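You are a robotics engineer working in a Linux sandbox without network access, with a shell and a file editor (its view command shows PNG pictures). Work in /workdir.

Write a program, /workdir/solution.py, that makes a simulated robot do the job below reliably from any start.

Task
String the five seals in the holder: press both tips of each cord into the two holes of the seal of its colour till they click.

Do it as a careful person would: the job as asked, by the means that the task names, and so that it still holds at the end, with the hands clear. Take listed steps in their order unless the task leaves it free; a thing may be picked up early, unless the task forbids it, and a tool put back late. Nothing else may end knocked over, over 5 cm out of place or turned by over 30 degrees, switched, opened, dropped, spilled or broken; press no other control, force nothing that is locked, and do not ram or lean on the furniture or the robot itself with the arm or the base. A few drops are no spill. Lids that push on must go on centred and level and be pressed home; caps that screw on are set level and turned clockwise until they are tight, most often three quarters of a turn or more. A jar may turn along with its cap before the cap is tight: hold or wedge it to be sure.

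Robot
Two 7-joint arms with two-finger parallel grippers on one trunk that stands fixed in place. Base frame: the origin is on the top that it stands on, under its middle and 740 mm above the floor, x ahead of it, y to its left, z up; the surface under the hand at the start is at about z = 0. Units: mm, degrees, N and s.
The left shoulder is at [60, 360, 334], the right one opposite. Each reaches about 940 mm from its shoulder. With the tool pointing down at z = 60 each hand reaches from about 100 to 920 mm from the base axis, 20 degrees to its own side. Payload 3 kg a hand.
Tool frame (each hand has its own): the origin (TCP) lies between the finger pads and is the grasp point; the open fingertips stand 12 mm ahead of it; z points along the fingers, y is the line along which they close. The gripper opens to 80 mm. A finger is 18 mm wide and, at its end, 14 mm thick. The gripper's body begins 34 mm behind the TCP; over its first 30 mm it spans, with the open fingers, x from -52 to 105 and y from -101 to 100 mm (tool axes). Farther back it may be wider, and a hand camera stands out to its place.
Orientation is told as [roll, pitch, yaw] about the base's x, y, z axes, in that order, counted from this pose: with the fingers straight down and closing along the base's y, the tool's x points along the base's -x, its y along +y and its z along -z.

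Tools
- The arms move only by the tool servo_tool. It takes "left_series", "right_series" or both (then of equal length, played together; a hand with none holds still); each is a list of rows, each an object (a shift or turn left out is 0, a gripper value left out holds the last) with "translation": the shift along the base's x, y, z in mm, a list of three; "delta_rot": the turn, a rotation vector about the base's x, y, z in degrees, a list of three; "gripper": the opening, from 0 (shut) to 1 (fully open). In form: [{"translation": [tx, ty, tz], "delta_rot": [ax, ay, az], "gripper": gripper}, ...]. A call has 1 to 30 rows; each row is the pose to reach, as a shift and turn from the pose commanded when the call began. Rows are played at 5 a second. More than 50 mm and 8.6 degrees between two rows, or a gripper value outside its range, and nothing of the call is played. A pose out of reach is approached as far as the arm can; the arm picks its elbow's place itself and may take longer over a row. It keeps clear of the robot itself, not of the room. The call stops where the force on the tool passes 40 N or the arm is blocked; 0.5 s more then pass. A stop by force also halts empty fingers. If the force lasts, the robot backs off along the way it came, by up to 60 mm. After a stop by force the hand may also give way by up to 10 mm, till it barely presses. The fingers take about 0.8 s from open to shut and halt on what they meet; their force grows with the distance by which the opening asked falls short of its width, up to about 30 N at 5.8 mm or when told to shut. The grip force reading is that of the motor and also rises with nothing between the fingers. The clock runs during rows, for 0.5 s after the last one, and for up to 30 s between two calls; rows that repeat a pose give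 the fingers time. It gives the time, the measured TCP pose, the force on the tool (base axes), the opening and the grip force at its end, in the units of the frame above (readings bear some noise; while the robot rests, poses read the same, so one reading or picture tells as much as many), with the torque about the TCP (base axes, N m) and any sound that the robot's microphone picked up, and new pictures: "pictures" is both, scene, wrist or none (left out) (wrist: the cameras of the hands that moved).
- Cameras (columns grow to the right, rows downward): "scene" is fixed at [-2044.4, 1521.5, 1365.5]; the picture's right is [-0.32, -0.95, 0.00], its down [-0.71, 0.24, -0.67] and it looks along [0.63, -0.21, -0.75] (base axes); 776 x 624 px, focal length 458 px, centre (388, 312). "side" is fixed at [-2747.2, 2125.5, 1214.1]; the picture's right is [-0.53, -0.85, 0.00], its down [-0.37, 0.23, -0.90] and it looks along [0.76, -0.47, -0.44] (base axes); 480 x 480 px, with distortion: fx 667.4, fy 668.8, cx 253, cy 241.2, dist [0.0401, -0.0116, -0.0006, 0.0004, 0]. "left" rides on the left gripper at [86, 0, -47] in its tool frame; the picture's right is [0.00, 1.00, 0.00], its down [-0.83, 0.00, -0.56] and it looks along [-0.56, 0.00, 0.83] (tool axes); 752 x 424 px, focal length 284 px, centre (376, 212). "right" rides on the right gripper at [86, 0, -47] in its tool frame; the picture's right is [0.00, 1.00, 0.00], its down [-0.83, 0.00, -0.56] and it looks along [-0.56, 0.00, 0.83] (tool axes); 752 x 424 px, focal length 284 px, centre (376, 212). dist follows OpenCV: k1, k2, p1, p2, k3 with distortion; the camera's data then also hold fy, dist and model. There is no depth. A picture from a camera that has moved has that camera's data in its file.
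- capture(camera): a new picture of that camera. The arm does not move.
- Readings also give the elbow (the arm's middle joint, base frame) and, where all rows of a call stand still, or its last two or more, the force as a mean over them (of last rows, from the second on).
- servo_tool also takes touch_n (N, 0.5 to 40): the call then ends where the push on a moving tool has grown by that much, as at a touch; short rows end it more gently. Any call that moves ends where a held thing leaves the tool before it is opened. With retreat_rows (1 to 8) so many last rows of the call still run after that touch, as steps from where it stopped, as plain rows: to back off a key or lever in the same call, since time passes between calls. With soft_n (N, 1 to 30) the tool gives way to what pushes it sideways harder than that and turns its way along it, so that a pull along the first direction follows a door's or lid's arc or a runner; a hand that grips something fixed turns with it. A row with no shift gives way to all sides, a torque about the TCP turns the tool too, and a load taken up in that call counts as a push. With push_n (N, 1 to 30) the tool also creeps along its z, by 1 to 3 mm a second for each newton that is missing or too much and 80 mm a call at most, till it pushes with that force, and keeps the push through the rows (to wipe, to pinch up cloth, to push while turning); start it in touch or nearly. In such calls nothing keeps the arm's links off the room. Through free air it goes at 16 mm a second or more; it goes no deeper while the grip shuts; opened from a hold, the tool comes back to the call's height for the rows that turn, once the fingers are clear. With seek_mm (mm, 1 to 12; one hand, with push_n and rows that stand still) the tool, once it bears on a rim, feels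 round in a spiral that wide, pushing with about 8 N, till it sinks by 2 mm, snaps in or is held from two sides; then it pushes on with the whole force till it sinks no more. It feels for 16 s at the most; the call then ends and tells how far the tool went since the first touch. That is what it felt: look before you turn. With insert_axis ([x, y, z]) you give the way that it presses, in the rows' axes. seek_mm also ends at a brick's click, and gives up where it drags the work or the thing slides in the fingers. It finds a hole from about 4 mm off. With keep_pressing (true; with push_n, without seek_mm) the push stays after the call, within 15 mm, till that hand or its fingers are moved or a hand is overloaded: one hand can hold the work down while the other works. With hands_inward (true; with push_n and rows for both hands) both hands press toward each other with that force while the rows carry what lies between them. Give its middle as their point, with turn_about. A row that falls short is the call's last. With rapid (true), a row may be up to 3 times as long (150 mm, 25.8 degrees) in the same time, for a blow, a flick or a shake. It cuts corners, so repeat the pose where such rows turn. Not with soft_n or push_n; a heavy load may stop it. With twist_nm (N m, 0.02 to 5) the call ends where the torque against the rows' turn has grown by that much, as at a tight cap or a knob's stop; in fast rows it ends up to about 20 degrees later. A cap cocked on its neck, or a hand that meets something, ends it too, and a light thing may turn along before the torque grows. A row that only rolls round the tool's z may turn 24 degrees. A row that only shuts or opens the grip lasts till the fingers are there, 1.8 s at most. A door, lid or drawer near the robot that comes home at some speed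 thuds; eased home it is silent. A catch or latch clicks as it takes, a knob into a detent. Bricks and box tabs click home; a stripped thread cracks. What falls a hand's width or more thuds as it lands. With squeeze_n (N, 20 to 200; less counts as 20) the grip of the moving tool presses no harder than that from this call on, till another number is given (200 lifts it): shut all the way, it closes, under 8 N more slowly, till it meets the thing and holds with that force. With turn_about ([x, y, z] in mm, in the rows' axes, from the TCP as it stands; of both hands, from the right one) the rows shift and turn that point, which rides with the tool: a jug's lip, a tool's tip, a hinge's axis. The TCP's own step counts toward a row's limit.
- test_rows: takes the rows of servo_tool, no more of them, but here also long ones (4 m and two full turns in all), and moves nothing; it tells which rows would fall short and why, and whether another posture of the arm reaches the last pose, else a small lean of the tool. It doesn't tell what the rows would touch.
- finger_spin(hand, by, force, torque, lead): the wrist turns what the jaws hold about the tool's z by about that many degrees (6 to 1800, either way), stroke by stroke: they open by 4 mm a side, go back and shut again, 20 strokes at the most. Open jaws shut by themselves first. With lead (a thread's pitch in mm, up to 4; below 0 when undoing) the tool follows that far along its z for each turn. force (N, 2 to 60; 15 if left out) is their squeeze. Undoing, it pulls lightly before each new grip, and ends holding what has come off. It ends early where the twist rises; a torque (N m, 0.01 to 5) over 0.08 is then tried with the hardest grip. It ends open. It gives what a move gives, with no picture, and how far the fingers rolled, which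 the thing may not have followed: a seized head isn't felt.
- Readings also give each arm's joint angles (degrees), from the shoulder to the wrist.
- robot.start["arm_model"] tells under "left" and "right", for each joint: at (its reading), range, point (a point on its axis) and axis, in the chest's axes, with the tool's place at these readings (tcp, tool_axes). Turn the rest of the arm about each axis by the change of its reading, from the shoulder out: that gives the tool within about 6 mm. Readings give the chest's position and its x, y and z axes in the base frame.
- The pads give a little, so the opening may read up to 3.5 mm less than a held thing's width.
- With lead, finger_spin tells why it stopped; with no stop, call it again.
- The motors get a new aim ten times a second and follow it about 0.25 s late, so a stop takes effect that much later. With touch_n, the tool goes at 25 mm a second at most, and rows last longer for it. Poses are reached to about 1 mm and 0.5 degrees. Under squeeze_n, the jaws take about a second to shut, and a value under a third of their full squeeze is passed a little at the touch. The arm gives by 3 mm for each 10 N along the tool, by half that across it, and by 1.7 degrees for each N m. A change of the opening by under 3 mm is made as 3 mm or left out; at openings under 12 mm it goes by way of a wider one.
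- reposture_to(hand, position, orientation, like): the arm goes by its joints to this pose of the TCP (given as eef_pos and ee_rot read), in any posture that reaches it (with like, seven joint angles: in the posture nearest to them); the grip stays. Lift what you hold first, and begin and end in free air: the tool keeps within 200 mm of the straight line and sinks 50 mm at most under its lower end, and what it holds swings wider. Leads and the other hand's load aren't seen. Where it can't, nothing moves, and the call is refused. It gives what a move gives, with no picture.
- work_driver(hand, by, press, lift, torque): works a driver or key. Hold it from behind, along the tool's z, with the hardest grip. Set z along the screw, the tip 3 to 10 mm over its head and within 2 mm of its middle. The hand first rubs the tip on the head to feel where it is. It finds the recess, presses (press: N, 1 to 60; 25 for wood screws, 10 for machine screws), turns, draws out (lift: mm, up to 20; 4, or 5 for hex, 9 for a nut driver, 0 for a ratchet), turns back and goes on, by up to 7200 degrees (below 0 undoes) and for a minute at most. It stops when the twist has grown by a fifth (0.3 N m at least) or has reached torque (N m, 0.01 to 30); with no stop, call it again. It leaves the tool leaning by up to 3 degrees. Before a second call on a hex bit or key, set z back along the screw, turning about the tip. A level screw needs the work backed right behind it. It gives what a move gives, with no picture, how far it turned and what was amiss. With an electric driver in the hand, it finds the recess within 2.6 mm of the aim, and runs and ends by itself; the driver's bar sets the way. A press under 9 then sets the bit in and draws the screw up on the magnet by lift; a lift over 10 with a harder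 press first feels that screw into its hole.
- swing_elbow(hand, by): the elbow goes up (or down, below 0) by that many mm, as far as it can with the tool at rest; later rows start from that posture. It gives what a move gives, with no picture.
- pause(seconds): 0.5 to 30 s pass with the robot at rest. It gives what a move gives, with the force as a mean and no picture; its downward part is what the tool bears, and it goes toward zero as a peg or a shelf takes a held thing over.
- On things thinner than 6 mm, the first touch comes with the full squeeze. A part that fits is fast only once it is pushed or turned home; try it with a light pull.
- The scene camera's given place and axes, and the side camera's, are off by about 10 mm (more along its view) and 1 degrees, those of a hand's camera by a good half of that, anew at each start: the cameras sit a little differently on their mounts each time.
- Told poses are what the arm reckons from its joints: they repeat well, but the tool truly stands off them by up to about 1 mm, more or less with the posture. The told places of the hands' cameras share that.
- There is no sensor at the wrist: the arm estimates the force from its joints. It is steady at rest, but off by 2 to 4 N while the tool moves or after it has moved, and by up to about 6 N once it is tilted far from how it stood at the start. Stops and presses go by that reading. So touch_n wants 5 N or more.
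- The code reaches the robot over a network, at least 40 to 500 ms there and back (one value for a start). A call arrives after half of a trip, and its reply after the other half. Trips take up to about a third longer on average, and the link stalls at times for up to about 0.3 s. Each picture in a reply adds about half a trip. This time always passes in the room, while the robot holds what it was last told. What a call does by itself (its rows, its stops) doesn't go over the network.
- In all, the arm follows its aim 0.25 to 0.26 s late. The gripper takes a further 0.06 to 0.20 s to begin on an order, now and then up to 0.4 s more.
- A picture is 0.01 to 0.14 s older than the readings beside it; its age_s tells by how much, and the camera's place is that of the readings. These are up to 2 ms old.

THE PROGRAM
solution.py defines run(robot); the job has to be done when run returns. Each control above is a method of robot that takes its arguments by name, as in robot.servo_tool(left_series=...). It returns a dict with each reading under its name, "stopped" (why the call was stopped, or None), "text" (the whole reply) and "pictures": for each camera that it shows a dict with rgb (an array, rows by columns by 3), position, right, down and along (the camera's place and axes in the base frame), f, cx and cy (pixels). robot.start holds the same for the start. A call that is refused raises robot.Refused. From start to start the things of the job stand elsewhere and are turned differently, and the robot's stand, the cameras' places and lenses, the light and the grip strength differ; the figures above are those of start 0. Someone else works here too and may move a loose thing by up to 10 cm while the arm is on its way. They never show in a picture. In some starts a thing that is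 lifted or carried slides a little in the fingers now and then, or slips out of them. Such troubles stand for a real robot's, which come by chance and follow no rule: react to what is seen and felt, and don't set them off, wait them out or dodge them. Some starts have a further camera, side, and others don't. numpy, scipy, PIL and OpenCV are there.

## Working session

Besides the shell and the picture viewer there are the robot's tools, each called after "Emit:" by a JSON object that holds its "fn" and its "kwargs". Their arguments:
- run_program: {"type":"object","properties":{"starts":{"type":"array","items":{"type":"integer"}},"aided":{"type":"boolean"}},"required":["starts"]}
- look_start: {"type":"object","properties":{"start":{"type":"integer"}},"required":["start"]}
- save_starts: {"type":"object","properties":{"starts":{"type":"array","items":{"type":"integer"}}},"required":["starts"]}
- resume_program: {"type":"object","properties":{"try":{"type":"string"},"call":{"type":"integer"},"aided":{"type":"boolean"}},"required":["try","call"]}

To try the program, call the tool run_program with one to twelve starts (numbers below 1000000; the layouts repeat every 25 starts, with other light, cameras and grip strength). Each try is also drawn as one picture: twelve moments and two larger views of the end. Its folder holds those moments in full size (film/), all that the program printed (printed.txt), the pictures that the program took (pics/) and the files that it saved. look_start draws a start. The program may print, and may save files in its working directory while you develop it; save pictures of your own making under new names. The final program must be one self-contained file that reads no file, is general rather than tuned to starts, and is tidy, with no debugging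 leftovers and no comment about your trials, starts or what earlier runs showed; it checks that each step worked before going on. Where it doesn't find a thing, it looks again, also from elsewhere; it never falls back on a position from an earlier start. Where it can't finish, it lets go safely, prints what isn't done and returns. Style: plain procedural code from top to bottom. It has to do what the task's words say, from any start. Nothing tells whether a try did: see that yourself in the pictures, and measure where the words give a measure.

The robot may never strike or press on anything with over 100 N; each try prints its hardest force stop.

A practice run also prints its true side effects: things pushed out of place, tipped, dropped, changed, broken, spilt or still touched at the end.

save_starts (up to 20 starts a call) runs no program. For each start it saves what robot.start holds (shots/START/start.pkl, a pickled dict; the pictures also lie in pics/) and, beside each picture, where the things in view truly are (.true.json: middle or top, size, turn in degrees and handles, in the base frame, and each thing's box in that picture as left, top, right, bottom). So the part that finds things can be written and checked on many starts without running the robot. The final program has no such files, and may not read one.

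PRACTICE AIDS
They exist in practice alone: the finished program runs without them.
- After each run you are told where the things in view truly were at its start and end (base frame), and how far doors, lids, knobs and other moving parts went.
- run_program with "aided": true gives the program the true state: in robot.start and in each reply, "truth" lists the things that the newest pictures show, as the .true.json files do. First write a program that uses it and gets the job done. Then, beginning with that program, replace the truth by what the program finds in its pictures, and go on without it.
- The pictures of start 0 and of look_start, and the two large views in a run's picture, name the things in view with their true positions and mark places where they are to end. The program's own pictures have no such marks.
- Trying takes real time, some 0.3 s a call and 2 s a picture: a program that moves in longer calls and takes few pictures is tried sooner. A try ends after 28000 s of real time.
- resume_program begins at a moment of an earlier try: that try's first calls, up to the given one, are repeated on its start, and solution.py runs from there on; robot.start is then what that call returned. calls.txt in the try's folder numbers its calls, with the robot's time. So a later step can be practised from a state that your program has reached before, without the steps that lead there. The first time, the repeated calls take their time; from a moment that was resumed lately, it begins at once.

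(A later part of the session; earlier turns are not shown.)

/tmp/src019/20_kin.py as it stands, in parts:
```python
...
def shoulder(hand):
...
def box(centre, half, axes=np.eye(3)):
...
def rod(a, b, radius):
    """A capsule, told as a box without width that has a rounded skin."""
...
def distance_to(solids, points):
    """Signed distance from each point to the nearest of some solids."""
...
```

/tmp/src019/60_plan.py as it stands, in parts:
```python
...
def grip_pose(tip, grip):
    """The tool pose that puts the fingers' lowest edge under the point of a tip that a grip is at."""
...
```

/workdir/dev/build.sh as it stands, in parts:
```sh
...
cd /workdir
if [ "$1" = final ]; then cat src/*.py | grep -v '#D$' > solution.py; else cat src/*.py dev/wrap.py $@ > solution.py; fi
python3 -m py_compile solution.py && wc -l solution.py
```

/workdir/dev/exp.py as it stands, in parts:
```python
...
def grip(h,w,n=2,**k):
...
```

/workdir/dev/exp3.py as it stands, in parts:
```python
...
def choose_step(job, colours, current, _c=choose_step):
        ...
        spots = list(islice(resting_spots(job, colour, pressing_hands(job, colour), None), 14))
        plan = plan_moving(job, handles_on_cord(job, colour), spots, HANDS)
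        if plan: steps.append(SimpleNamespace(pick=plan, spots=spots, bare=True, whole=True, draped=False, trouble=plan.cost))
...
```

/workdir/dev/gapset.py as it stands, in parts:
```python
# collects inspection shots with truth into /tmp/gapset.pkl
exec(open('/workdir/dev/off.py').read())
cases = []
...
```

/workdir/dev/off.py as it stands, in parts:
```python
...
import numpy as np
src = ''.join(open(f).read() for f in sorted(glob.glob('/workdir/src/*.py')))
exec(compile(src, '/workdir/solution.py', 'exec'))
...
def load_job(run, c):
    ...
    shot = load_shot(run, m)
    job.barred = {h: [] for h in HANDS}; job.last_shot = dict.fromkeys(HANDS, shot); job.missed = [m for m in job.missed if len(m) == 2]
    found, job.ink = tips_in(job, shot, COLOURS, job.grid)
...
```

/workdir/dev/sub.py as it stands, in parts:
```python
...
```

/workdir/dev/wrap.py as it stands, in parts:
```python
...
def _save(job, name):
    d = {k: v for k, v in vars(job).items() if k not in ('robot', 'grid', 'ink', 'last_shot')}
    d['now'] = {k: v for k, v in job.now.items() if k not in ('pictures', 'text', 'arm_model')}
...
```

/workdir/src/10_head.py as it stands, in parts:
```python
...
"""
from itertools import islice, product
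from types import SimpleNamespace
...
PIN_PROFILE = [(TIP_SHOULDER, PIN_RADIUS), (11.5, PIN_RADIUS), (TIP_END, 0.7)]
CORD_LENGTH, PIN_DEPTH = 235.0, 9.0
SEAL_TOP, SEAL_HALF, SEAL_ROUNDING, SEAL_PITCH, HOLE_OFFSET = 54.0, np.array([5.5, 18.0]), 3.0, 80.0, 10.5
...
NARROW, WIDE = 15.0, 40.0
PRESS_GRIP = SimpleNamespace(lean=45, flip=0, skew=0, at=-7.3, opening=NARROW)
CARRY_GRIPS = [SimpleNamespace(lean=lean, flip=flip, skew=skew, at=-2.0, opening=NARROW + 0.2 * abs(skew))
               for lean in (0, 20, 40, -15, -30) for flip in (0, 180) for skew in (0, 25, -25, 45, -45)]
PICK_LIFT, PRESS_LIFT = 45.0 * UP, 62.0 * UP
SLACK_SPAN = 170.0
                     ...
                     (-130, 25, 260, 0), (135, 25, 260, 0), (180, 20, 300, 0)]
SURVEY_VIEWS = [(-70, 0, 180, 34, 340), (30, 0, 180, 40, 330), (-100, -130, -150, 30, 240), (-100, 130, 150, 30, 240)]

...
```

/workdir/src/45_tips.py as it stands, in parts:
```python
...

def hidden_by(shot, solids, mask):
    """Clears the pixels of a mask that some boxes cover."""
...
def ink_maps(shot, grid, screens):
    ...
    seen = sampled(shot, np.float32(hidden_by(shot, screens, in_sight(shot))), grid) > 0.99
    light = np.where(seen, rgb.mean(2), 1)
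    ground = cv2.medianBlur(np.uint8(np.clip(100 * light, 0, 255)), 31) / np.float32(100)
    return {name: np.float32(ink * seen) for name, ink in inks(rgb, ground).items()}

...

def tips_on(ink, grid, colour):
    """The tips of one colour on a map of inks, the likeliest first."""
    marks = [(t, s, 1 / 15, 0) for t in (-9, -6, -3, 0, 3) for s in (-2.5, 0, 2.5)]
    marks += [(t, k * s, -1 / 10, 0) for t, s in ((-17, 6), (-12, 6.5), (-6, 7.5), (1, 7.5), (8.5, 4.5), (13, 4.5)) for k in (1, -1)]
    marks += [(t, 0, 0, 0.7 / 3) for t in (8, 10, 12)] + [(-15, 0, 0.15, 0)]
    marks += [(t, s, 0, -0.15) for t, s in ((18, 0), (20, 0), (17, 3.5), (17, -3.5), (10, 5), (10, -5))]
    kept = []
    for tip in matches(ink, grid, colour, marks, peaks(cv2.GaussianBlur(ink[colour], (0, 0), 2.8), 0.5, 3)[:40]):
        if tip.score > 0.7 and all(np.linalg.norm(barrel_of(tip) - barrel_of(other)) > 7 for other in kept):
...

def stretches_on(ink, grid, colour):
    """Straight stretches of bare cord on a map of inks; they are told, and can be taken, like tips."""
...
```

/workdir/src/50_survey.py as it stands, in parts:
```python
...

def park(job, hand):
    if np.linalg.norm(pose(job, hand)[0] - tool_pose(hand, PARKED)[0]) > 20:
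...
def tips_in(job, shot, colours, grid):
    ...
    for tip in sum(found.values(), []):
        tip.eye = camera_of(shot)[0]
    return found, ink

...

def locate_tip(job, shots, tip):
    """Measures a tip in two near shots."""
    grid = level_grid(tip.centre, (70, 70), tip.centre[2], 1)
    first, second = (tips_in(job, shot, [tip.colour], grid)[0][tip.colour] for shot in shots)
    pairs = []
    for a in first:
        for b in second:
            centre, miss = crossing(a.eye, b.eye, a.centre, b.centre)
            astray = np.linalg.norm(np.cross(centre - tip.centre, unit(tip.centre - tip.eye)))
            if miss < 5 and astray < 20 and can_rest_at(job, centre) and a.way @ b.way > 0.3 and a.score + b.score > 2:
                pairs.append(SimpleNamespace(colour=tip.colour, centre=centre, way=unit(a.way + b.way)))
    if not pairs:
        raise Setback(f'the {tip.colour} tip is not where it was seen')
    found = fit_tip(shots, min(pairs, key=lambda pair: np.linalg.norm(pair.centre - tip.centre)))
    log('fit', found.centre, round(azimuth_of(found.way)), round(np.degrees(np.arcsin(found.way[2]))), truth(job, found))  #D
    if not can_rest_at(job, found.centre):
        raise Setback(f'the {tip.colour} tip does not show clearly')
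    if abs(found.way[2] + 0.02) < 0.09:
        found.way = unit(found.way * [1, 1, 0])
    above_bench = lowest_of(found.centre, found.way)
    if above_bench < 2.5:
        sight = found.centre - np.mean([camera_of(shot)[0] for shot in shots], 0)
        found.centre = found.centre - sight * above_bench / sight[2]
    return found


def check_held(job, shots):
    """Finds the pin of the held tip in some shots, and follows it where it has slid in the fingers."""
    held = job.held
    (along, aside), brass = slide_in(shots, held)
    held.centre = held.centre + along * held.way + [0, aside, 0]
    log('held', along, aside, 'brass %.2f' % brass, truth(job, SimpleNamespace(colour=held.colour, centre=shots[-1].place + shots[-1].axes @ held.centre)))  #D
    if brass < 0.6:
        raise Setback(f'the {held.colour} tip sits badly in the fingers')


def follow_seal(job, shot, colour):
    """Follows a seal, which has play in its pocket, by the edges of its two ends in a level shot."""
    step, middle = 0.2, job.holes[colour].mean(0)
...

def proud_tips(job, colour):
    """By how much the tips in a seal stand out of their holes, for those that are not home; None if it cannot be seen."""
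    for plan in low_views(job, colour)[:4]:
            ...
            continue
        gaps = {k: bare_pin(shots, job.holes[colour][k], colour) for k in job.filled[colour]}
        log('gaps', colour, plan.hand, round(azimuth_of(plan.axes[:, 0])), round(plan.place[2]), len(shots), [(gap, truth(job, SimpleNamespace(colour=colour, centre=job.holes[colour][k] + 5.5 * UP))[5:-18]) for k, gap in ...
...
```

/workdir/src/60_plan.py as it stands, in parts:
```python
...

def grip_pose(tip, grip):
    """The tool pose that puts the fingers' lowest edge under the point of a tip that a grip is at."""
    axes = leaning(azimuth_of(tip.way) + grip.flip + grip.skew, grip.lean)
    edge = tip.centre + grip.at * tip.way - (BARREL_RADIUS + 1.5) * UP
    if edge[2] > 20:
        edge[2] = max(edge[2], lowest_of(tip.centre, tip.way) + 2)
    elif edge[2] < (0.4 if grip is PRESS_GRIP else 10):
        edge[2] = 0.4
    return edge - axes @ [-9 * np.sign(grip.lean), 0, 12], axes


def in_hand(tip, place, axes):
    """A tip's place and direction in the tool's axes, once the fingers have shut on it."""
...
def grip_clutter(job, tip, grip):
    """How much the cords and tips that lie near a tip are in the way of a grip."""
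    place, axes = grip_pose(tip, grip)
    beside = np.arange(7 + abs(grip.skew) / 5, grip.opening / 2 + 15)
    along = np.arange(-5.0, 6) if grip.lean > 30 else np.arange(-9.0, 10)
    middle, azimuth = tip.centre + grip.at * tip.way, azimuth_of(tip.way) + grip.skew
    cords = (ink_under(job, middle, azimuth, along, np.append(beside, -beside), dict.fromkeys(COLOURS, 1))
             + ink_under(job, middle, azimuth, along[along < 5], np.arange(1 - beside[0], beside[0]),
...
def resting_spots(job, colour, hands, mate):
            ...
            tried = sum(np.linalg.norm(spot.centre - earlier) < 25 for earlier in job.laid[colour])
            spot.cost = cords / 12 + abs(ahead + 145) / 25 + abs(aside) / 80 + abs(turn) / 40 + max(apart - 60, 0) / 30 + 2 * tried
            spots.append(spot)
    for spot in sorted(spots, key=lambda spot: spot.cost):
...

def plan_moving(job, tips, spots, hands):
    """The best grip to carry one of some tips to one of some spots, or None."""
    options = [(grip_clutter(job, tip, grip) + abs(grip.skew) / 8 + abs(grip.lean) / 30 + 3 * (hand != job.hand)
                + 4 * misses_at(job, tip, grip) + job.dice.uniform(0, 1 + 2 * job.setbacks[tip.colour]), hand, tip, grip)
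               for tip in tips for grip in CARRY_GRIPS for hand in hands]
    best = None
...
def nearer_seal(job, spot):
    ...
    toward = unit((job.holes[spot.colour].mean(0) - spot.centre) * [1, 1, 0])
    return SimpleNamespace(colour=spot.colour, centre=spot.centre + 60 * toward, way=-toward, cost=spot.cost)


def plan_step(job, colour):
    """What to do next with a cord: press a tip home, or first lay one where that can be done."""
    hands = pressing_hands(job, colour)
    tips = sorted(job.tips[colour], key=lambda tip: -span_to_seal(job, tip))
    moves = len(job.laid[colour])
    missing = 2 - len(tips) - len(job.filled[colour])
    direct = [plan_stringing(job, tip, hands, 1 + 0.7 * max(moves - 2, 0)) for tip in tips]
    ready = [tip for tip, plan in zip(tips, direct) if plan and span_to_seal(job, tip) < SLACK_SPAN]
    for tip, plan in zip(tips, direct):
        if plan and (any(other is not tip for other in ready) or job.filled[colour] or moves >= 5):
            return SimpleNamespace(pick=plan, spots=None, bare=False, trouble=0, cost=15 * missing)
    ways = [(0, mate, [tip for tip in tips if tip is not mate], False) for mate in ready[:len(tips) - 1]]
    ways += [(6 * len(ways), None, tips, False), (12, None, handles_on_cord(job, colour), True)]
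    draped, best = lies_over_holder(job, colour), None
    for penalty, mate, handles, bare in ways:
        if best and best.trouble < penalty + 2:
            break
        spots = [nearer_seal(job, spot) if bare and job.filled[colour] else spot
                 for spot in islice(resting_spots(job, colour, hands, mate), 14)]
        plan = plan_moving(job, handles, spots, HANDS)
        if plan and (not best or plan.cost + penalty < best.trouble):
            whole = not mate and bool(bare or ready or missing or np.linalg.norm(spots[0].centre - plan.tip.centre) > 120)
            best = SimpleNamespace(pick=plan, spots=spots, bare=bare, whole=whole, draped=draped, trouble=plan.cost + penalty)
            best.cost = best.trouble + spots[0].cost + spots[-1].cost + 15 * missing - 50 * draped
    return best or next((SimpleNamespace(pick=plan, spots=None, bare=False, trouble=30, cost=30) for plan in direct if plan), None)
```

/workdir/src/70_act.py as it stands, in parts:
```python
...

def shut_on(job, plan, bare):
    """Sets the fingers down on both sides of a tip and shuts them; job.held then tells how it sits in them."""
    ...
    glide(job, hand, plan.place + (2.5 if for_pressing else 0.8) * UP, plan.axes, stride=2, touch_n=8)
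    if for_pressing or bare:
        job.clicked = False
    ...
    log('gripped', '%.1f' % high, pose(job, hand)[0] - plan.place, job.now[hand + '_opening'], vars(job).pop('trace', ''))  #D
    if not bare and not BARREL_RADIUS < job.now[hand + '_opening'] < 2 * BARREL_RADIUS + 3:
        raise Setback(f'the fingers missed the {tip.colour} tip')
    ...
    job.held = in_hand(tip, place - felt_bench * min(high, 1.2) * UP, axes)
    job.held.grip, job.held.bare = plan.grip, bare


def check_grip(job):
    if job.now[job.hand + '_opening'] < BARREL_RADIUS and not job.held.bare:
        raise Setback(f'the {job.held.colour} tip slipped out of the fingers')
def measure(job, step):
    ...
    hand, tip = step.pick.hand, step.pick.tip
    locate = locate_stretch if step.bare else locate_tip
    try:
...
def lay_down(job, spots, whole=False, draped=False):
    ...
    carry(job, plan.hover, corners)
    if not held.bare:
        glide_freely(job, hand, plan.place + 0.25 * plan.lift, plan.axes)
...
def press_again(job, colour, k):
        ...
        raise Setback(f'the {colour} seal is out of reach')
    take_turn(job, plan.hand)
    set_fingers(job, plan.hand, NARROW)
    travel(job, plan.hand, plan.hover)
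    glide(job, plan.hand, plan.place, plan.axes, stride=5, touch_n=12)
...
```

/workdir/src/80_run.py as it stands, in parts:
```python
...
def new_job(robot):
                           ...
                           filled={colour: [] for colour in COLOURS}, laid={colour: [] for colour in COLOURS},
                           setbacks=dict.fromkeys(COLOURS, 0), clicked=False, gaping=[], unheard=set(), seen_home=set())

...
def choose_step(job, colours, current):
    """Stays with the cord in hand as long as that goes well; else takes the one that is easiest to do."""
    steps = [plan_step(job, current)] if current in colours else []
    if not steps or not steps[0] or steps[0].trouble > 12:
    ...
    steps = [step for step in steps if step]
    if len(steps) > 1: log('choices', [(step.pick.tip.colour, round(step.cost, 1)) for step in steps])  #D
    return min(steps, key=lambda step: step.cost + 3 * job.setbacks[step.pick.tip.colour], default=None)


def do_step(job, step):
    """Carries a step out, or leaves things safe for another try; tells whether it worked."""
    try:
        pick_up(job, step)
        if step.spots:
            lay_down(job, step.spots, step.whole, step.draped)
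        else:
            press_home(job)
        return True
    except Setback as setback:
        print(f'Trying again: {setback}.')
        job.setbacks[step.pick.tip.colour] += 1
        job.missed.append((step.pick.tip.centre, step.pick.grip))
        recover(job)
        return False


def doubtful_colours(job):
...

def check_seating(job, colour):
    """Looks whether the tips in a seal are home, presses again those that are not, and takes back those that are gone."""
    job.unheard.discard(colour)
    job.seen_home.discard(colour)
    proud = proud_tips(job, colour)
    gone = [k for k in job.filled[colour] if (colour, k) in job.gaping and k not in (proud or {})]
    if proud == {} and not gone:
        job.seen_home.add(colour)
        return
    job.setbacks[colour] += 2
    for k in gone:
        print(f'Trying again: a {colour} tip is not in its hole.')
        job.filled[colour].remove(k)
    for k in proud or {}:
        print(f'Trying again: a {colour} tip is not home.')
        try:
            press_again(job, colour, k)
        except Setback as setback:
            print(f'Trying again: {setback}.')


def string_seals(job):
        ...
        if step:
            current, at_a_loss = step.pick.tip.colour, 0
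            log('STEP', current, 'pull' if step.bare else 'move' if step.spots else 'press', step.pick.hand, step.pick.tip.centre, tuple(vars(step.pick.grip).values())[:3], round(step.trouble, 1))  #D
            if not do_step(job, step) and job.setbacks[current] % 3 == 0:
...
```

View /tmp/v.png

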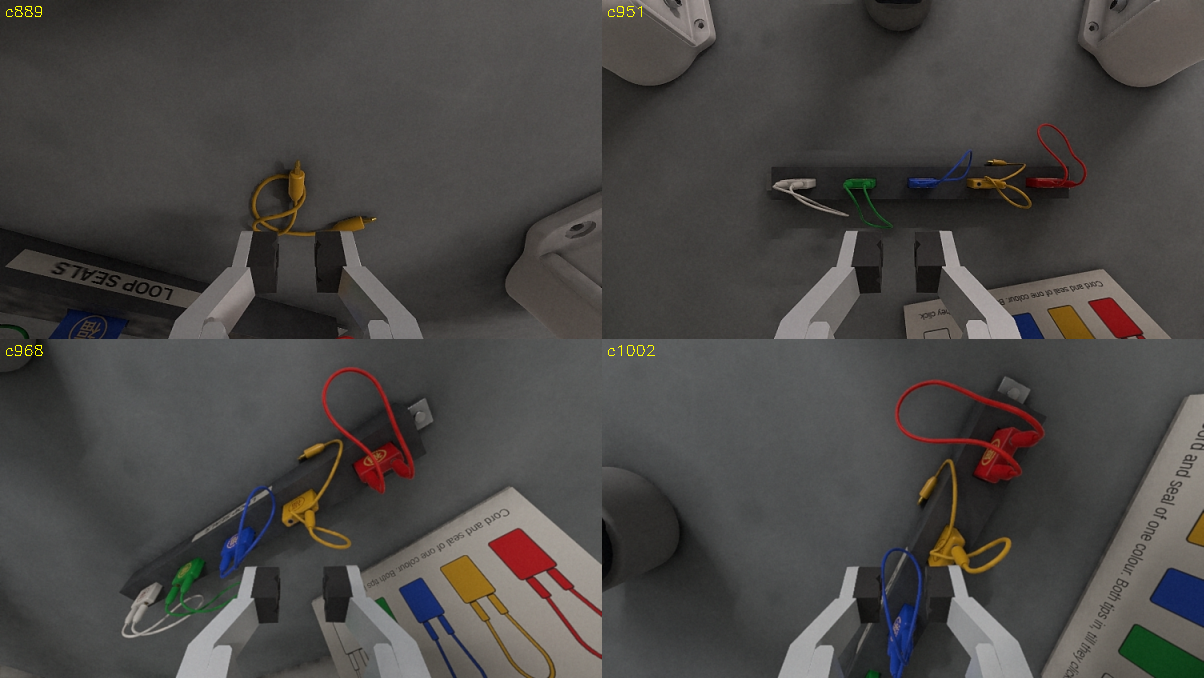

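```bash
cd /workdir && rm -rf /tmp/src020 && cp -r src /tmp/src020 && cat > /tmp/e2.py <<'EOF'
exec(open('/workdir/dev/sub.py').read())
H, T, S, P, A, R = ('src/%s.py' % n for n in ('10_head', '45_tips', '50_survey', '60_plan', '70_act', '80_run'))
sub(H, '''PRESS_GRIP = SimpleNamespace(lean=45, flip=0, skew=0, at=-7.3, opening=NARROW)
CARRY_GRIPS = [SimpleNamespace(lean=lean, flip=flip, skew=skew, at=-2.0, opening=NARROW + 0.2 * abs(skew))
               for lean in (0, 20, 40, -15, -30) for flip in (0, 180) for skew in (0, 25, -25, 45, -45)]
''', '''PRESS_GRIP = SimpleNamespace(lean=45, flip=0, skew=0, at=-7.3, opening=NARROW, bare=False)
CARRY_GRIPS = [SimpleNamespace(lean=lean, flip=flip, skew=skew, at=-2.0, opening=NARROW + 0.2 * abs(skew), bare=False)
               for lean in (0, 20, 40, -15, -30) for flip in (0, 180) for skew in (0, 25, -25, 45, -45)]
CORD_GRIPS = [SimpleNamespace(lean=lean, flip=flip, skew=skew, at=0.0, opening=NARROW + 0.3 * abs(skew), bare=True)
              for lean in (0, 25, -25) for flip in (0, 180) for skew in (0, 30, -30, 55, -55)]
''')
sub(H, "SURVEY_VIEWS = [", "ROUND_VIEWS = [(turn, lean) for lean in (0, 27, 50) for turn in (35, -35, 100, -100, 160, -160, 0, 68, -68, 130, -130)]\nSURVEY_VIEWS = [")

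# ---- vision
redef(T, 'matches', '''def best_match(ink, grid, colour, cell):
    """Where near a cell, and how turned, the pattern of a tip fits the inks best."""
    along, across, of_colour, of_brass = np.float32(TIP_MARKS).T
    trials = np.mgrid[-5:9, -1:2, 0:360:10].reshape(3, -1).T
    ahead, aside = heading(trials[:, 2])[:, None, :2], heading(trials[:, 2] + 90)[:, None, :2]
    spots = np.float32(cell + (trials[:, :1] + along)[..., None] * ahead + (trials[:, 1:2] + across)[..., None] * aside)
    score = (cv2.remap(ink[colour], spots[..., 1], spots[..., 0], cv2.INTER_LINEAR) @ of_colour
             + cv2.remap(ink['brass'], spots[..., 1], spots[..., 0], cv2.INTER_LINEAR) @ of_brass)
    t, s, azimuth = trials[score.argmax()]
    centre = grid[tuple(cell)] + t * heading(azimuth) + s * heading(azimuth + 90)
    return SimpleNamespace(colour=colour, centre=centre, way=heading(azimuth), score=score.max())
''')
redef(T, 'tips_on', '''def tips_on(ink, grid, colour):
    """The tips of one colour on a map of inks, the likeliest first."""
    cells, kept = peaks(cv2.GaussianBlur(ink[colour], (0, 0), 2.8), 0.5, 3)[:40], []
    for tip in sorted((best_match(ink, grid, colour, cell) for cell in cells), key=lambda tip: -tip.score):
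        if tip.score > 0.7 and all(np.linalg.norm(barrel_of(tip) - barrel_of(other)) > 7 for other in kept):
            kept.append(tip)
    return kept
''')
sub(H, "CORD_LENGTH, PIN_DEPTH", '''# A lying tip's pattern: places along and across it, each with a weight for its colour and one for brass.
TIP_MARKS = ([(t, s, 1 / 15, 0) for t in (-9, -6, -3, 0, 3) for s in (-2.5, 0, 2.5)]
             + [(t, k * s, -0.1, 0) for t, s in ((-17, 6), (-12, 6.5), (-6, 7.5), (1, 7.5), (8.5, 4.5), (13, 4.5)) for k in (1, -1)]
             + [(t, 0, 0, 0.7 / 3) for t in (8, 10, 12)] + [(-15, 0, 0.15, 0)]
             + [(t, s, 0, -0.15) for t, s in ((18, 0), (20, 0), (17, 3.5), (17, -3.5), (10, 5), (10, -5))])
CORD_LENGTH, PIN_DEPTH''')
redef(T, 'stretches_on', '''def cord_clouds(shots, middle):
    """For each colour, the points in the room round a place at which three shots or more show a thin line of it."""
    points = middle * [1, 1, 0] + np.mgrid[-70:70:1.5, -70:70:1.5, 0.5:90:1.5].reshape(3, -1, 60).T
    votes = dict.fromkeys(COLOURS, 0)
    for shot in shots:
        ink = inks(shot.rgb, ground_of(shot.rgb.mean(2)))
        for colour in COLOURS:
            thin = cv2.morphologyEx(np.float32(ink[colour]), cv2.MORPH_TOPHAT, np.uint8(disc(3.2, 1) > 0)) * in_sight(shot)
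            votes[colour] += sampled(shot, cv2.GaussianBlur(thin, (0, 0), 1), points) > 0.22
    return {colour: points[votes[colour] >= 3] for colour in COLOURS}


def stretches_in(clouds, colour):
    """The straight stretches of a cord, told like tips, each with the points of cord that crowd it."""
    cloud, stretches = clouds[colour], []
    others = np.vstack([clouds[other] for other in COLOURS if other != colour])
    for seed in cloud[np.unique(cloud // 5, axis=0, return_index=True)[1]]:
        near = cloud[np.linalg.norm(cloud - seed, axis=1) < 9]
        centre = near.mean(0)
        spread, ways = np.linalg.eigh((near - centre).T @ (near - centre) / len(near))
        is_new = all(np.linalg.norm(centre - stretch.centre) > 5 for stretch in stretches)
        if is_new and len(near) > 15 and spread[2] > 17 and spread[1] < 4:
            astray = np.linalg.norm(np.cross(cloud - centre, ways[:, 2]), axis=1) > 3 + np.linalg.norm(cloud - centre, axis=1) / 2
            stretches.append(SimpleNamespace(colour=colour, centre=centre, way=ways[:, 2], crowd=np.vstack([others, cloud[astray]])))
    return stretches
''')
sub(T, '''def hidden_by(''', '''def ground_of(light):
    return cv2.medianBlur(np.uint8(np.clip(100 * light, 0, 255)), 31) / np.float32(100)


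def hidden_by(''')
sub(T, '''    light = np.where(seen, rgb.mean(2), 1)
    ground = cv2.medianBlur(np.uint8(np.clip(100 * light, 0, 255)), 31) / np.float32(100)
''', '''    ground = ground_of(np.where(seen, rgb.mean(2), 1))
''')

sub(S, '''def park(job, hand):''', '''def shots_round(job, target):
    """Shots of a target from sides that differ well, first from where the holder does not hide it."""
    outward, sights = azimuth_of((target - job.holder) @ job.back * job.back), []
    for turn, lean in ROUND_VIEWS:
        if all(leaning(outward + turn, lean) @ CAMERA_GAZE @ sight < 0.92 for sight in sights):
            shot = look_from(job, job.hand, target, outward + turn, lean, 200)
            if shot:
                sights.append(shot.axes @ CAMERA_GAZE)
                yield shot


def park(job, hand):''')
sub(S, "        tip.eye = camera_of(shot)[0]\n", "        tip.shot, tip.eye = shot, camera_of(shot)[0]\n")
redef(S, 'locate_stretch', '''def settled(tip, eye):
    """Levels a measured tip that is nearly level, and moves one that nearly lies on the bench there along the line of sight."""
    if abs(tip.way[2] + 0.02) < 0.09:
        tip.way = unit(tip.way * [1, 1, 0])
    above_bench, sight = lowest_of(tip.centre, tip.way), tip.centre - eye
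    if above_bench < 2.5:
        tip.centre = tip.centre - sight * above_bench / sight[2]
    return tip
''')
redef(S, 'locate_tip', '''def locate_tip(job, shots, tip):
    """Measures a tip in the first two of some shots that agree on it; None if there are no such."""
    grid, earlier = level_grid(tip.centre, (70, 70), tip.centre[2], 1), []
    for shot in shots:
        seen, pairs = tips_in(job, shot, [tip.colour], grid)[0][tip.colour], []
        for a, b in product(earlier, seen):
            centre, miss = crossing(a.eye, b.eye, a.centre, b.centre)
            astray = np.linalg.norm(np.cross(centre - tip.centre, unit(tip.centre - tip.eye)))
            agree = miss < 5 and a.way @ b.way > 0.3 and a.score + b.score > 2 and unit(a.eye - centre) @ unit(b.eye - centre) < 0.99
            if agree and astray < 20 and can_rest_at(job, centre):
                pairs.append(SimpleNamespace(colour=tip.colour, centre=centre, way=unit(a.way + b.way),
                                             shots=[a.shot, b.shot], eye=(a.eye + b.eye) / 2))
        if pairs:
            pair = min(pairs, key=lambda pair: np.linalg.norm(pair.centre - tip.centre))
            found = fit_tip(pair.shots, pair)
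            log('fit', found.centre, round(azimuth_of(found.way)), round(np.degrees(np.arcsin(found.way[2]))), truth(job, found))  #D
            if can_rest_at(job, found.centre):
                return settled(found, pair.eye)
        earlier += seen
    return None


def handles_on_cord(job, colour):
    """Looks round for stretches to take a cord by: low ones, near a loose tip if one is seen, and facing it."""
    tips = job.tips[colour]
    tip = tips[job.dice.integers(len(tips))] if tips else None
    densest = cv2.GaussianBlur(job.ink[colour], (0, 0), 20).argmax()
    target = tip.centre if tip else job.grid.reshape(-1, 3)[densest]
    shots = list(islice(shots_round(job, np.append(target[:2], 15)), 4))
    stretches = stretches_in(cord_clouds(shots, target), colour) if len(shots) > 2 else []
    tip = tip and (locate_tip(job, shots, tip) or tip)
    for stretch in stretches:
        toward = tip.centre + TIP_TAIL * tip.way - stretch.centre if tip else -15 * (job.back + UP)
        stretch.way *= np.copysign(1, stretch.way @ toward)
        stretch.cost = np.linalg.norm(toward) / 10 + stretch.centre[2] / 20
    log('stretches', len(shots), [(s.centre.round().tolist(), round(s.cost, 1)) for s in sorted(stretches, key=lambda s: s.cost)[:8]])  #D
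    return [stretch for stretch in stretches if stretch.cost < 8 and (stretch.centre[2] < 55 or stretch.cost < 6)]
''')
sub(S, '''def proud_tips(job, colour):
    """By how much the tips in a seal stand out of their holes, for those that are not home; None if it cannot be seen."""''',
'''def side_fits(job, colour):
    """Looks at a seal from the side; for each filled hole, how well a tip that is home fits, and one that is not."""''')
s = open('/workdir/' + S).read()
s = s[:s.index("        gaps = {k: bare_pin")] + '''        fits = {k: np.mean([standing_fits(shot, job.holes[colour][k]) for shot in shots], 0) for k in job.filled[colour]}
        log('gaps', colour, plan.hand, round(azimuth_of(plan.axes[:, 0])), round(plan.place[2]), len(shots), [(fit.round(2).tolist(), truth(job, SimpleNamespace(colour=colour, centre=job.holes[colour][k] + 5.5 * UP))[5:-18]) for k, fit in fits.items()])  #D
        return fits
    return {}


'''
open('/workdir/' + S, 'w').write(s)

# ---- planning
redef(P, 'grip_pose', '''def grip_pose(tip, grip):
    """The tool pose that puts the fingers' lowest edge under the point of a tip, or of a bare cord, that a grip is at."""
    axes = leaning(azimuth_of(tip.way) + grip.flip + grip.skew, grip.lean)
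    edge = tip.centre + grip.at * tip.way - (BARREL_RADIUS + 1.5) * UP
    if edge[2] < (0.4 if grip is PRESS_GRIP else 10):
        edge[2] = 0.4
    elif grip.bare:
        edge[2] = max(edge[2] - 3, (edge[2] > 23) * (2 * HOLDER_HALF[2] + 1.6))
    elif edge[2] > 20:
        edge[2] = max(edge[2], lowest_of(tip.centre, tip.way) + 2)
    return edge - axes @ [-9 * np.sign(grip.lean), 0, 12], axes
''')
sub(P, '''    place, axes = grip_pose(tip, grip)
    beside =''', '''    place, axes = grip_pose(tip, grip)
    if grip.bare:
        swept = box(place - 8 * axes[:, 2], [13, grip.opening / 2 + 10, 22], axes)
        return tip.cost + (distance_to([swept], tip.crowd) < 0).sum() / 6
    beside =''')
sub(P, '''            spot.cost = cords / 12 + abs(ahead + 145) / 25 + abs(aside) / 80 + abs(turn) / 40 + max(apart - 60, 0) / 30 + 2 * tried
''', '''            cramped = max(200 - min(np.linalg.norm((spot.centre - shoulder(hand))[:2]) for hand in HANDS), 0)
            spot.cost = (cords / 12 + abs(ahead + 145) / 25 + abs(aside) / 80 + abs(turn) / 40 + max(apart - 60, 0) / 30
                         + 2 * tried + cramped / 15)
''')
sub(P, '''def plan_moving(job, tips, spots, hands):
    """The best grip to carry one of some tips to one of some spots, or None."""''', '''def plan_moving(job, tips, grips, spots, hands):
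    """The best of some grips to carry one of some tips to one of some spots, or None."""''')
sub(P, "for grip in CARRY_GRIPS for hand", "for grip in grips for hand")
redef(P, 'handles_on_cord', '')
sub(P, "spot.centre + 60 * toward", "spot.centre + 45 * toward")
redef(P, 'plan_step', '''def plan_step(job, colour):
    """What to do next with a cord: press a tip home, lay one where that can be done, or else draw the cord there."""
    hands = pressing_hands(job, colour)
    tips = sorted(job.tips[colour], key=lambda tip: -span_to_seal(job, tip))
    moves = len(job.laid[colour])
    missing = 2 - len(tips) - len(job.filled[colour])
    direct = [plan for plan in (plan_stringing(job, tip, hands, 1 + 0.7 * max(moves - 2, 0)) for tip in tips) if plan]
    ready = [plan.tip for plan in direct if span_to_seal(job, plan.tip) < SLACK_SPAN]
    for plan in direct:
        if any(tip is not plan.tip for tip in ready) or job.filled[colour] or moves + job.pulls[colour] >= 5:
            return SimpleNamespace(colour=colour, pick=plan, spots=None, trouble=0, cost=15 * missing)
    ways = [(0, mate, [tip for tip in tips if tip is not mate]) for mate in ready[:len(tips) - 1]]
    ways += [(6 * len(ways), None, tips), (16 + 4 * job.pulls[colour], None, None)]
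    draped, best = lies_over_holder(job, colour), None
    for penalty, mate, handles in ways:
        if best and best.trouble < penalty + 2:
            break
        spots = list(islice(resting_spots(job, colour, hands, mate), 14))
        plan = plan_moving(job, handles or [], CARRY_GRIPS, spots, HANDS)
        trouble = penalty + (plan.cost if plan else 0)
        if (plan or (spots and handles is None)) and (not best or trouble < best.trouble):
            whole = not mate and bool(not plan or ready or missing or np.linalg.norm(spots[0].centre - plan.tip.centre) > 120)
            best = SimpleNamespace(colour=colour, pick=plan, spots=spots, whole=whole, draped=draped, trouble=trouble,
                                   cost=trouble + spots[0].cost + spots[-1].cost + 15 * missing - 50 * draped)
    return best
''')

# ---- acting
sub(A, "def shut_on(job, plan, bare):", "def shut_on(job, plan):")
sub(A, "    if for_pressing or bare:", "    if for_pressing or plan.grip.bare:")
sub(A, "    if not bare and not BARREL", "    if not plan.grip.bare and not BARREL")
sub(A, "    job.held.grip, job.held.bare = plan.grip, bare\n", "    job.held.grip = plan.grip\n")
sub(A, "and not job.held.bare:", "and not job.held.grip.bare:")
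sub(A, "    if not held.bare:", "    if not held.grip.bare:")
redef(A, 'measure', '''def near_shots(job, plan):
    """Shots of a plan's tip: two with the hand held as for the grip, and then more from other sides."""
    with suppress(Setback):
        first, second = near_views(job, plan)
        travel(job, plan.hand, first)
        yield look(job, plan.hand)
        glide_freely(job, plan.hand, second, plan.axes)
        yield look(job, plan.hand)
    log('other views')  #D
    yield from islice(shots_round(job, plan.tip.centre), 4)


def get_ready(job, plan):
    take_turn(job, plan.hand)
    if abs(job.now[plan.hand + '_opening'] - plan.opening) > 3:
        set_fingers(job, plan.hand, plan.opening)


def measured_grip(job, step):
    """Measures a step's tip from near by, and plans the grip anew."""
    plan = step.pick
    get_ready(job, plan)
    tip = locate_tip(job, near_shots(job, plan), plan.tip)
    if not tip:
        raise Setback(f'the {step.colour} tip is not where it was seen')
    skew = plan.grip.skew + (azimuth_of(plan.tip.way) - azimuth_of(tip.way) + 180) % 360 - 180
    unturned = SimpleNamespace(**dict(vars(plan.grip), skew=np.clip(skew, -52, 52)))
    plan.tip.centre, plan.tip.way = tip.centre, tip.way
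    exact = plan_grip(job, plan.hand, tip, plan.grip, 2)
    if step.spots:
        exact = exact or plan_moving(job, [tip], CARRY_GRIPS, step.spots, [plan.hand]) or plan_grip(job, plan.hand, tip, unturned, 2)
    if not exact:
        raise Setback(f'the {step.colour} tip cannot be taken as it lies')
    return exact


def cord_grip(job, step):
    """Finds a grip on a step's bare cord, for when its tips cannot be taken."""
    job.pulls[step.colour] += 1
    if job.filled[step.colour]:
        step.spots = [nearer_seal(job, spot) for spot in step.spots]
    plan = plan_moving(job, handles_on_cord(job, step.colour), CORD_GRIPS, step.spots, HANDS)
    if not plan:
        raise Setback(f'the {step.colour} cord cannot be taken as it lies')
    log('pinch', plan.hand, plan.tip.centre, plan.tip.way, tuple(vars(plan.grip).values())[:3], round(plan.cost, 1))  #D
    return plan
''')
redef(A, 'pick_up', '''def pick_up(job, plan):
    """Grips a tip or a cord and lifts it."""
    hand = plan.hand
    get_ready(job, plan)
    turn = np.linalg.norm(rotvec(plan.axes @ pose(job, hand)[1].T))
    if turn < 15 and np.abs(plan.hover - joints(job, hand)).max() < 45 and can_glide(job, hand, plan.place + plan.lift, plan.axes):
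        glide_freely(job, hand, plan.place + plan.lift, plan.axes)
    else:
        travel(job, hand, plan.hover)
    shut_on(job, plan)
    glide_freely(job, hand, plan.place + plan.lift)
    if plan.grip.bare: look(job, hand)  #D
    check_grip(job)
''')
sub(A, '''    take_turn(job, plan.hand)
    set_fingers(job, plan.hand, NARROW)
    travel''', '''    get_ready(job, plan)
    travel''')
sub(H, "from itertools", "from contextlib import suppress\nfrom itertools")

sub(R, "setbacks=dict.fromkeys(COLOURS, 0), clicked", "setbacks=dict.fromkeys(COLOURS, 0), pulls=dict.fromkeys(COLOURS, 0),\n                           clicked")
sub(R, "[(step.pick.tip.colour, round", "[(step.colour, round")
sub(R, "3 * job.setbacks[step.pick.tip.colour]", "3 * job.setbacks[step.colour]")
redef(R, 'do_step', '''def do_step(job, step):
    """Carries a step out, or leaves things safe for another try; tells whether it worked."""
    attempts = [(step.pick.tip.centre, step.pick.grip)] if step.pick else []
    try:
        pick_up(job, measured_grip(job, step) if step.pick else cord_grip(job, step))
        if step.spots:
            lay_down(job, step.spots, step.whole, step.draped)
        else:
            press_home(job)
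        return True
    except Setback as setback:
        print(f'Trying again: {setback}.')
        job.setbacks[step.colour] += 1
        job.missed += attempts
        recover(job)
        return False
''')
redef(R, 'check_seating', '''def check_seating(job, colour):
    """Looks whether the tips in a seal are home, presses again those that are not, and takes back those that are gone."""
    job.unheard.discard(colour)
    job.seen_home.discard(colour)
    fits = side_fits(job, colour)
    gone = [k for k in job.filled[colour] if (colour, k) in job.gaping and max(fits.get(k, [0])) < 0.42]
    proud = [k for k, (home, out) in fits.items() if out > home + 0.07 and k not in gone]
    if fits and not gone and not proud:
        job.seen_home.add(colour)
    if colour not in job.seen_home or colour in dict(job.gaping):
        job.setbacks[colour] += 2
    for k in gone:
        print(f'Trying again: a {colour} tip is not in its hole.')
        job.filled[colour].remove(k)
    for k in proud:
        print(f'Trying again: a {colour} tip is not home.')
        try:
            press_again(job, colour, k)
        except Setback as setback:
            print(f'Trying again: {setback}.')
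''')
sub(R, '''            current, at_a_loss = step.pick.tip.colour, 0
            log('STEP', current, 'pull' if step.bare else 'move' if step.spots else 'press', step.pick.hand, step.pick.tip.centre, tuple(vars(step.pick.grip).values())[:3], round(step.trouble, 1))  #D''',
'''            current, at_a_loss = step.colour, 0
            log('STEP', current, 'pull' if not step.pick else 'move' if step.spots else 'press', *([step.pick.hand, step.pick.tip.centre, tuple(vars(step.pick.grip).values())[:3]] if step.pick else []), round(step.trouble, 1))  #D''')
sub('dev/off.py', "    job.barred = {h", "    job.pulls = dict.fromkeys(COLOURS, 0); job.barred = {h")
sub('dev/wrap.py', "('robot', 'grid', 'ink', 'last_shot')", "('robot', 'grid', 'ink', 'last_shot', 'tips')")
EOF
python3 /tmp/e2.py && cat > /tmp/a2.py <<'EOF'
exec(open('/workdir/dev/off.py').read())
import time
tiles = []
for run, c, colour, cs in (('020_start21', 951, 'gold', (964, 968, 1002, 1037)), ('020_start2', 1137, 'white', (1149, 1167, 1187, 1219))):
    job = load_job(run, c)
    shots = [load_shot(run, k) for k in cs]
    print([camera_of(s)[0].round() for s in shots])
    def shots_round(job, target): return iter(shots)
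    t0 = time.time()
    step = plan_step(job, colour); print(step.trouble, step.pick and (step.pick.hand, step.pick.grip), [(s.centre[:2], round(s.cost, 1)) for s in step.spots[:4]])
    try: plan = cord_grip(job, step)
    except Setback as e: print(e); plan = None
    print(time.time() - t0)
    clouds = cord_clouds(shots, job.tips[colour][0].centre); st = stretches_in(clouds, colour)
    print({c: len(v) for c, v in clouds.items()}, len(st))
    for s in shots:
        im = cv2.resize(np.ascontiguousarray(s.raw[..., ::-1]), None, fx=2, fy=2)
        for x in st:
            a, b = np.int32(2 * pixels_of(s, x.centre + np.outer([-2, 2], x.way)) + 1)
            cv2.line(im, tuple(map(int, a)), tuple(map(int, b)), (255, 0, 255), 1)
        if plan: cv2.circle(im, tuple(map(int, 2 * pixels_of(s, plan.tip.centre))), 8, (255, 255, 0), 1)
        u, v = np.int32(np.clip(2 * pixels_of(s, job.tips[colour][0].centre + [15, 0, 15]), 190, [1504 - 190, 848 - 190]))
        tiles.append(im[v - 190:v + 190, u - 190:u + 190])
cv2.imwrite('/tmp/v.png', np.vstack([np.hstack(tiles[:4]), np.hstack(tiles[4:])]))
EOF
python3 /tmp/a2.py
```

```text
[array([142.,  57., 224.]), array([171., 179., 221.]), array([209., 166., 203.]), array([293.,  61., 119.])]
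16 None [(array([131.4, 119.4]), 0.4), (array([131.4, 109.4]), 0.9), (array([131.4, 109.4]), 0.9), (array([131.4, 119.4]), 1.0)]
fit [242.7 142.5   7. ] -94 -7 
stretches 4 [([241.0, 133.0, 11.0], 3.1), ([275.0, 194.0, 23.0], 6.2), ([270.0, 191.0, 30.0], 6.4), ([261.0, 185.0, 48.0], 7.7)]
the gold cord cannot be taken as it lies
2.730740785598755
{'red': 1341, 'gold': 1120, 'blue': 625, 'green': 0, 'white': 18} 4
[array([ 194., -113.,  185.]), array([ 376., -352.,  182.]), array([ 372., -370.,  182.]), array([ 373., -335.,  183.])]
8.858112741647073 ('left', namespace(lean=0, flip=0, skew=-25, at=-2.0, opening=20.0, bare=False)) [(array([ 120.3, -159.3]), 3.2), (array([ 120.2, -149.3]), 3.3), (array([ 120.3, -159.3]), 3.8), (array([ 133.2, -149.3]), 3.9)]
stretches 4 [([214.0, -236.0, 12.0], 4.0)]
pinch left [ 214.1 -236.4   12.3] [-0.7  0.3 -0.7] (0, 180, 30) 10.6
2.3619022369384766
{'red': 0, 'gold': 20, 'blue': 0, 'green': 0, 'white': 103} 1
```

View /tmp/v.png

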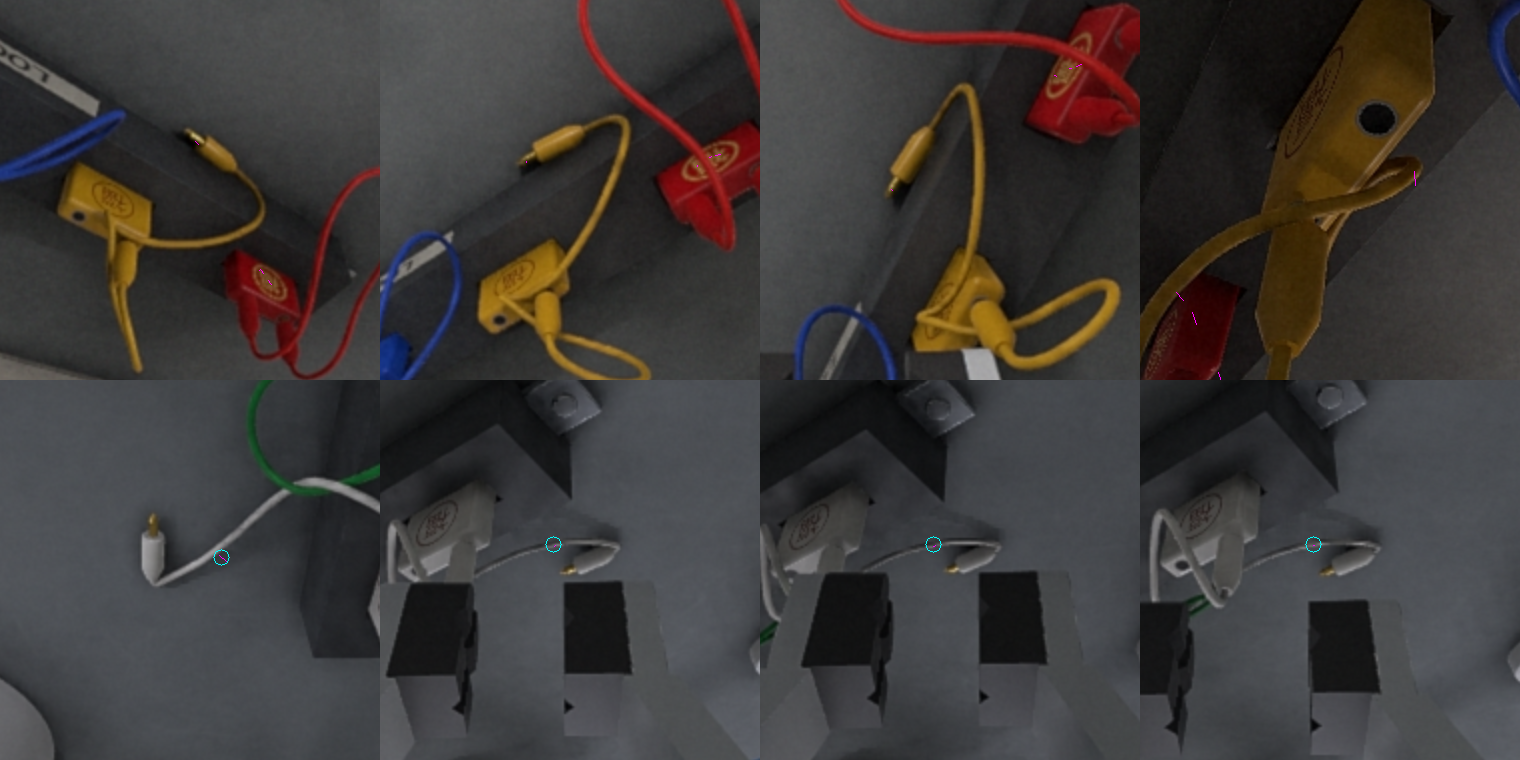

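```bash
cd /workdir && cat > /tmp/a3.py <<'EOF'
exec(open('/workdir/dev/off.py').read())
run, c, colour, cs = '020_start21', 951, 'gold', (964, 968, 1002)
job = load_job(run, c); shots = [load_shot(run, k) for k in cs]
cloud = cord_clouds(shots, job.tips[colour][0].centre)[colour]
for seed in cloud[np.unique(cloud // 12, axis=0, return_index=True)[1]][:22]:
    near = cloud[np.linalg.norm(cloud - seed, axis=1) < 9]; centre = near.mean(0)
    print(centre, len(near), np.linalg.eigh((near - centre).T @ (near - centre) / len(near))[0])
for shot in shots:
    ink = inks(shot.rgb, ground_of(shot.rgb.mean(2)))
    thin = cv2.morphologyEx(np.float32(ink[colour]), cv2.MORPH_TOPHAT, np.uint8(disc(3.2, 1) > 0)) * in_sight(shot)
    u, v = np.int32(pixels_of(shot, np.array([250, 160, 32.])))
    print(ink[colour][v - 15:v + 15, u - 15:u + 15].max(), cv2.GaussianBlur(thin, (0, 0), 1)[v - 15:v + 15, u - 15:u + 15].max(), shot.hand, shot.mount)
EOF
python3 /tmp/a3.py
```

```text
[240.8 133.   11.3] 75 [ 0.7  2.4 23.2]
[238.3 134.6  20.4] 21 [0.2 1.5 6. ]
[241.8 155.9  18.1] 38 [ 0.3  8.3 16.8]
[239.8 155.2  23. ] 13 [ 0.4  8.3 16. ]
[242.5 132.    4.4] 53 [0.9 2.9 6.2]
[240.9 132.9  11. ] 73 [ 0.7  2.4 21.3]
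[242.5 132.    4.4] 53 [0.9 2.9 6.2]
[240.8 133.   11.2] 76 [ 0.7  2.5 23.4]
[244.6 158.5   8.8] 100 [ 0.8  5.4 16.6]
[243.6 157.   12.4] 79 [ 0.6  5.6 16.9]
[245.9 161.5   4.5] 93 [ 1.   4.8 11.5]
[243.9 158.8  11.7] 123 [ 0.7  9.5 18.1]
[241.6 162.5  21.3] 58 [ 0.3 11.  20.8]
[250.8 165.8  35.5] 120 [ 0.7  9.  22.3]
[253.6 156.7  46.1] 77 [ 0.4  5.3 18.5]
[247.3 166.8   4. ] 106 [ 1.1  6.6 15.6]
[245.1 167.3  12.6] 211 [ 1.2 14.3 19.6]
[244.5 169.1  23.2] 147 [ 2.8 10.7 19.3]
[249.1 167.8  34.1] 96 [ 1.   6.  17.8]
[258.3 143.2  52.7] 79 [ 0.4  5.7 16.5]
[257.8 141.7  55.9] 51 [ 0.4  4.6 10.1]
[254.9 155.8  43.8] 89 [ 0.4  6.  21.8]
1.0 0.9155182 left [-2.1 -0.7 -9.2 -0.1  0.4  0.5]
1.0 0.7914864 left [-2.1 -0.7 -9.2 -0.1  0.4  0.5]
1.0 0.8448482 left [-2.1 -0.7 -9.2 -0.1  0.4  0.5]
```

```bash
cd /workdir && cat > /tmp/e3.py <<'EOF'
exec(open('/workdir/dev/sub.py').read())
H, T, S, P, A, R = ('src/%s.py' % n for n in ('10_head', '45_tips', '50_survey', '60_plan', '70_act', '80_run'))
redef(T, 'cord_clouds', '''def thin_lines(shot):
    """For each colour, a map of the thin lines of it in a shot."""
    ink, brush = inks(shot.rgb, ground_of(shot.rgb.mean(2))), np.uint8(disc(3.2, 1) > 0)
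    return {colour: cv2.GaussianBlur(cv2.morphologyEx(np.float32(ink[colour]), cv2.MORPH_TOPHAT, brush) * in_sight(shot), (0, 0), 1)
            for colour in COLOURS}


def cord_at(shots, colour, points):
    """How plainly some shots, three of them at least, show a cord at a grid of points in the room."""
    values = np.array([sampled(shot, shot.lines[colour], points) for shot in shots])
    return values.sum(0) * ((values > 0.2).sum(0) >= 3)
''')
redef(T, 'stretches_in', '''def stretches_in(shots, colour, middle, solids):
    """The straight stretches of a cord round a place and clear of some solids, told like tips, each with the cords that crowd it."""
    for shot in shots:
        shot.lines = thin_lines(shot)
    room = middle * [1, 1, 0] + np.mgrid[-70:70:1.5, -70:70:1.5, 1:90:1.5].reshape(3, -1, 60).T
    others = np.vstack([room[cord_at(shots, other, room) > 0] for other in COLOURS if other != colour])
    plainness = cord_at(shots, colour, room)
    cloud = room[plainness > 0][np.argsort(-plainness[plainness > 0])]
    ways = np.array([direction(azimuth, pitch) for azimuth in range(0, 180, 8) for pitch in range(-88, 89, 8)])
    left, stretches = cloud[distance_to(solids, cloud) > 0], []
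    while len(left):
        centre = left[0]
        lines = cord_at(shots, colour, centre + ways[:, None] * np.arange(-8, 9, 2)[:, None])
        way, line = ways[lines.mean(1).argmax()], lines[lines.mean(1).argmax()]
        if line.mean() > 0.7 * line.max():
            astray = np.linalg.norm(np.cross(cloud - centre, way), axis=1) > 4 + np.linalg.norm(cloud - centre, axis=1) / 2
            stretches.append(SimpleNamespace(colour=colour, centre=centre, way=way, crowd=np.vstack([others, cloud[astray][::3]])))
        left = left[np.linalg.norm(left - centre, axis=1) > 8]
    return stretches
''')
sub(S, '''    stretches = stretches_in(cord_clouds(shots, target), colour) if len(shots) > 2 else []
    tip = tip and (locate_tip(job, shots, tip) or tip)
''', '''    if len(shots) < 3:
        raise Setback(f'there is no room to look at the {colour} cord')
    tip = tip and (locate_tip(job, shots, tip) or tip)
    body = [rod(tip.centre - 10 * tip.way, tip.centre + 12 * tip.way, 9)] if tip else []
    stretches = stretches_in(shots, colour, target, screens(job) + body)
''')
EOF
python3 /tmp/e3.py && sed -i 's/^    clouds = cord_clouds.*/    st = stretches_in(shots, colour, job.tips[colour][0].centre, screens(job))/; /print({c: len/d; s/(1149, 1167, 1187, 1219)/(1137, 1149, 1167, 1237)/' /tmp/a2.py && python3 /tmp/a2.py
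```

```text
[array([142.,  57., 224.]), array([171., 179., 221.]), array([209., 166., 203.]), array([293.,  61., 119.])]
16 None [(array([131.4, 119.4]), 0.4), (array([131.4, 109.4]), 0.9), (array([131.4, 109.4]), 0.9), (array([131.4, 119.4]), 1.0)]
fit [242.7 142.5   7. ] -94 -7 
stretches 4 [([246.0, 164.0, 6.0], 0.9), ([250.0, 170.0, 1.0], 1.5), ([242.0, 160.0, 16.0], 1.9), ([248.0, 172.0, 8.0], 2.0), ([245.0, 168.0, 14.0], 2.1), ([242.0, 166.0, 22.0], 2.9), ([240.0, 134.0, 13.0], 3.1), ([248.0, 171.0, 26.0], 3.8)]
pinch right [257. 150.  49.] [-0.2  0.7 -0.6] (25, 180, 0) 8.4
2.805736541748047
[array([244.,   7., 336.]), array([ 194., -113.,  185.]), array([ 376., -352.,  182.]), array([ 195., -113.,  185.])]
8.858112741647073 ('left', namespace(lean=0, flip=0, skew=-25, at=-2.0, opening=20.0, bare=False)) [(array([ 120.3, -159.3]), 3.2), (array([ 120.2, -149.3]), 3.3), (array([ 120.3, -159.3]), 3.8), (array([ 133.2, -149.3]), 3.9)]
stretches 4 [([188.0, -256.0, 1.0], 0.7), ([195.0, -253.0, 1.0], 1.2), ([203.0, -249.0, 1.0], 1.9), ([197.0, -246.0, 10.0], 2.0), ([186.0, -240.0, 13.0], 2.1), ([204.0, -243.0, 7.0], 2.5), ([212.0, -240.0, 2.0], 3.1), ([195.0, -240.0, 19.0], 3.1)]
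pinch left [ 187.7 -256.2    1. ] [0.2 0.5 0.8] (0, 0, 0) 7.1
2.5837013721466064
```

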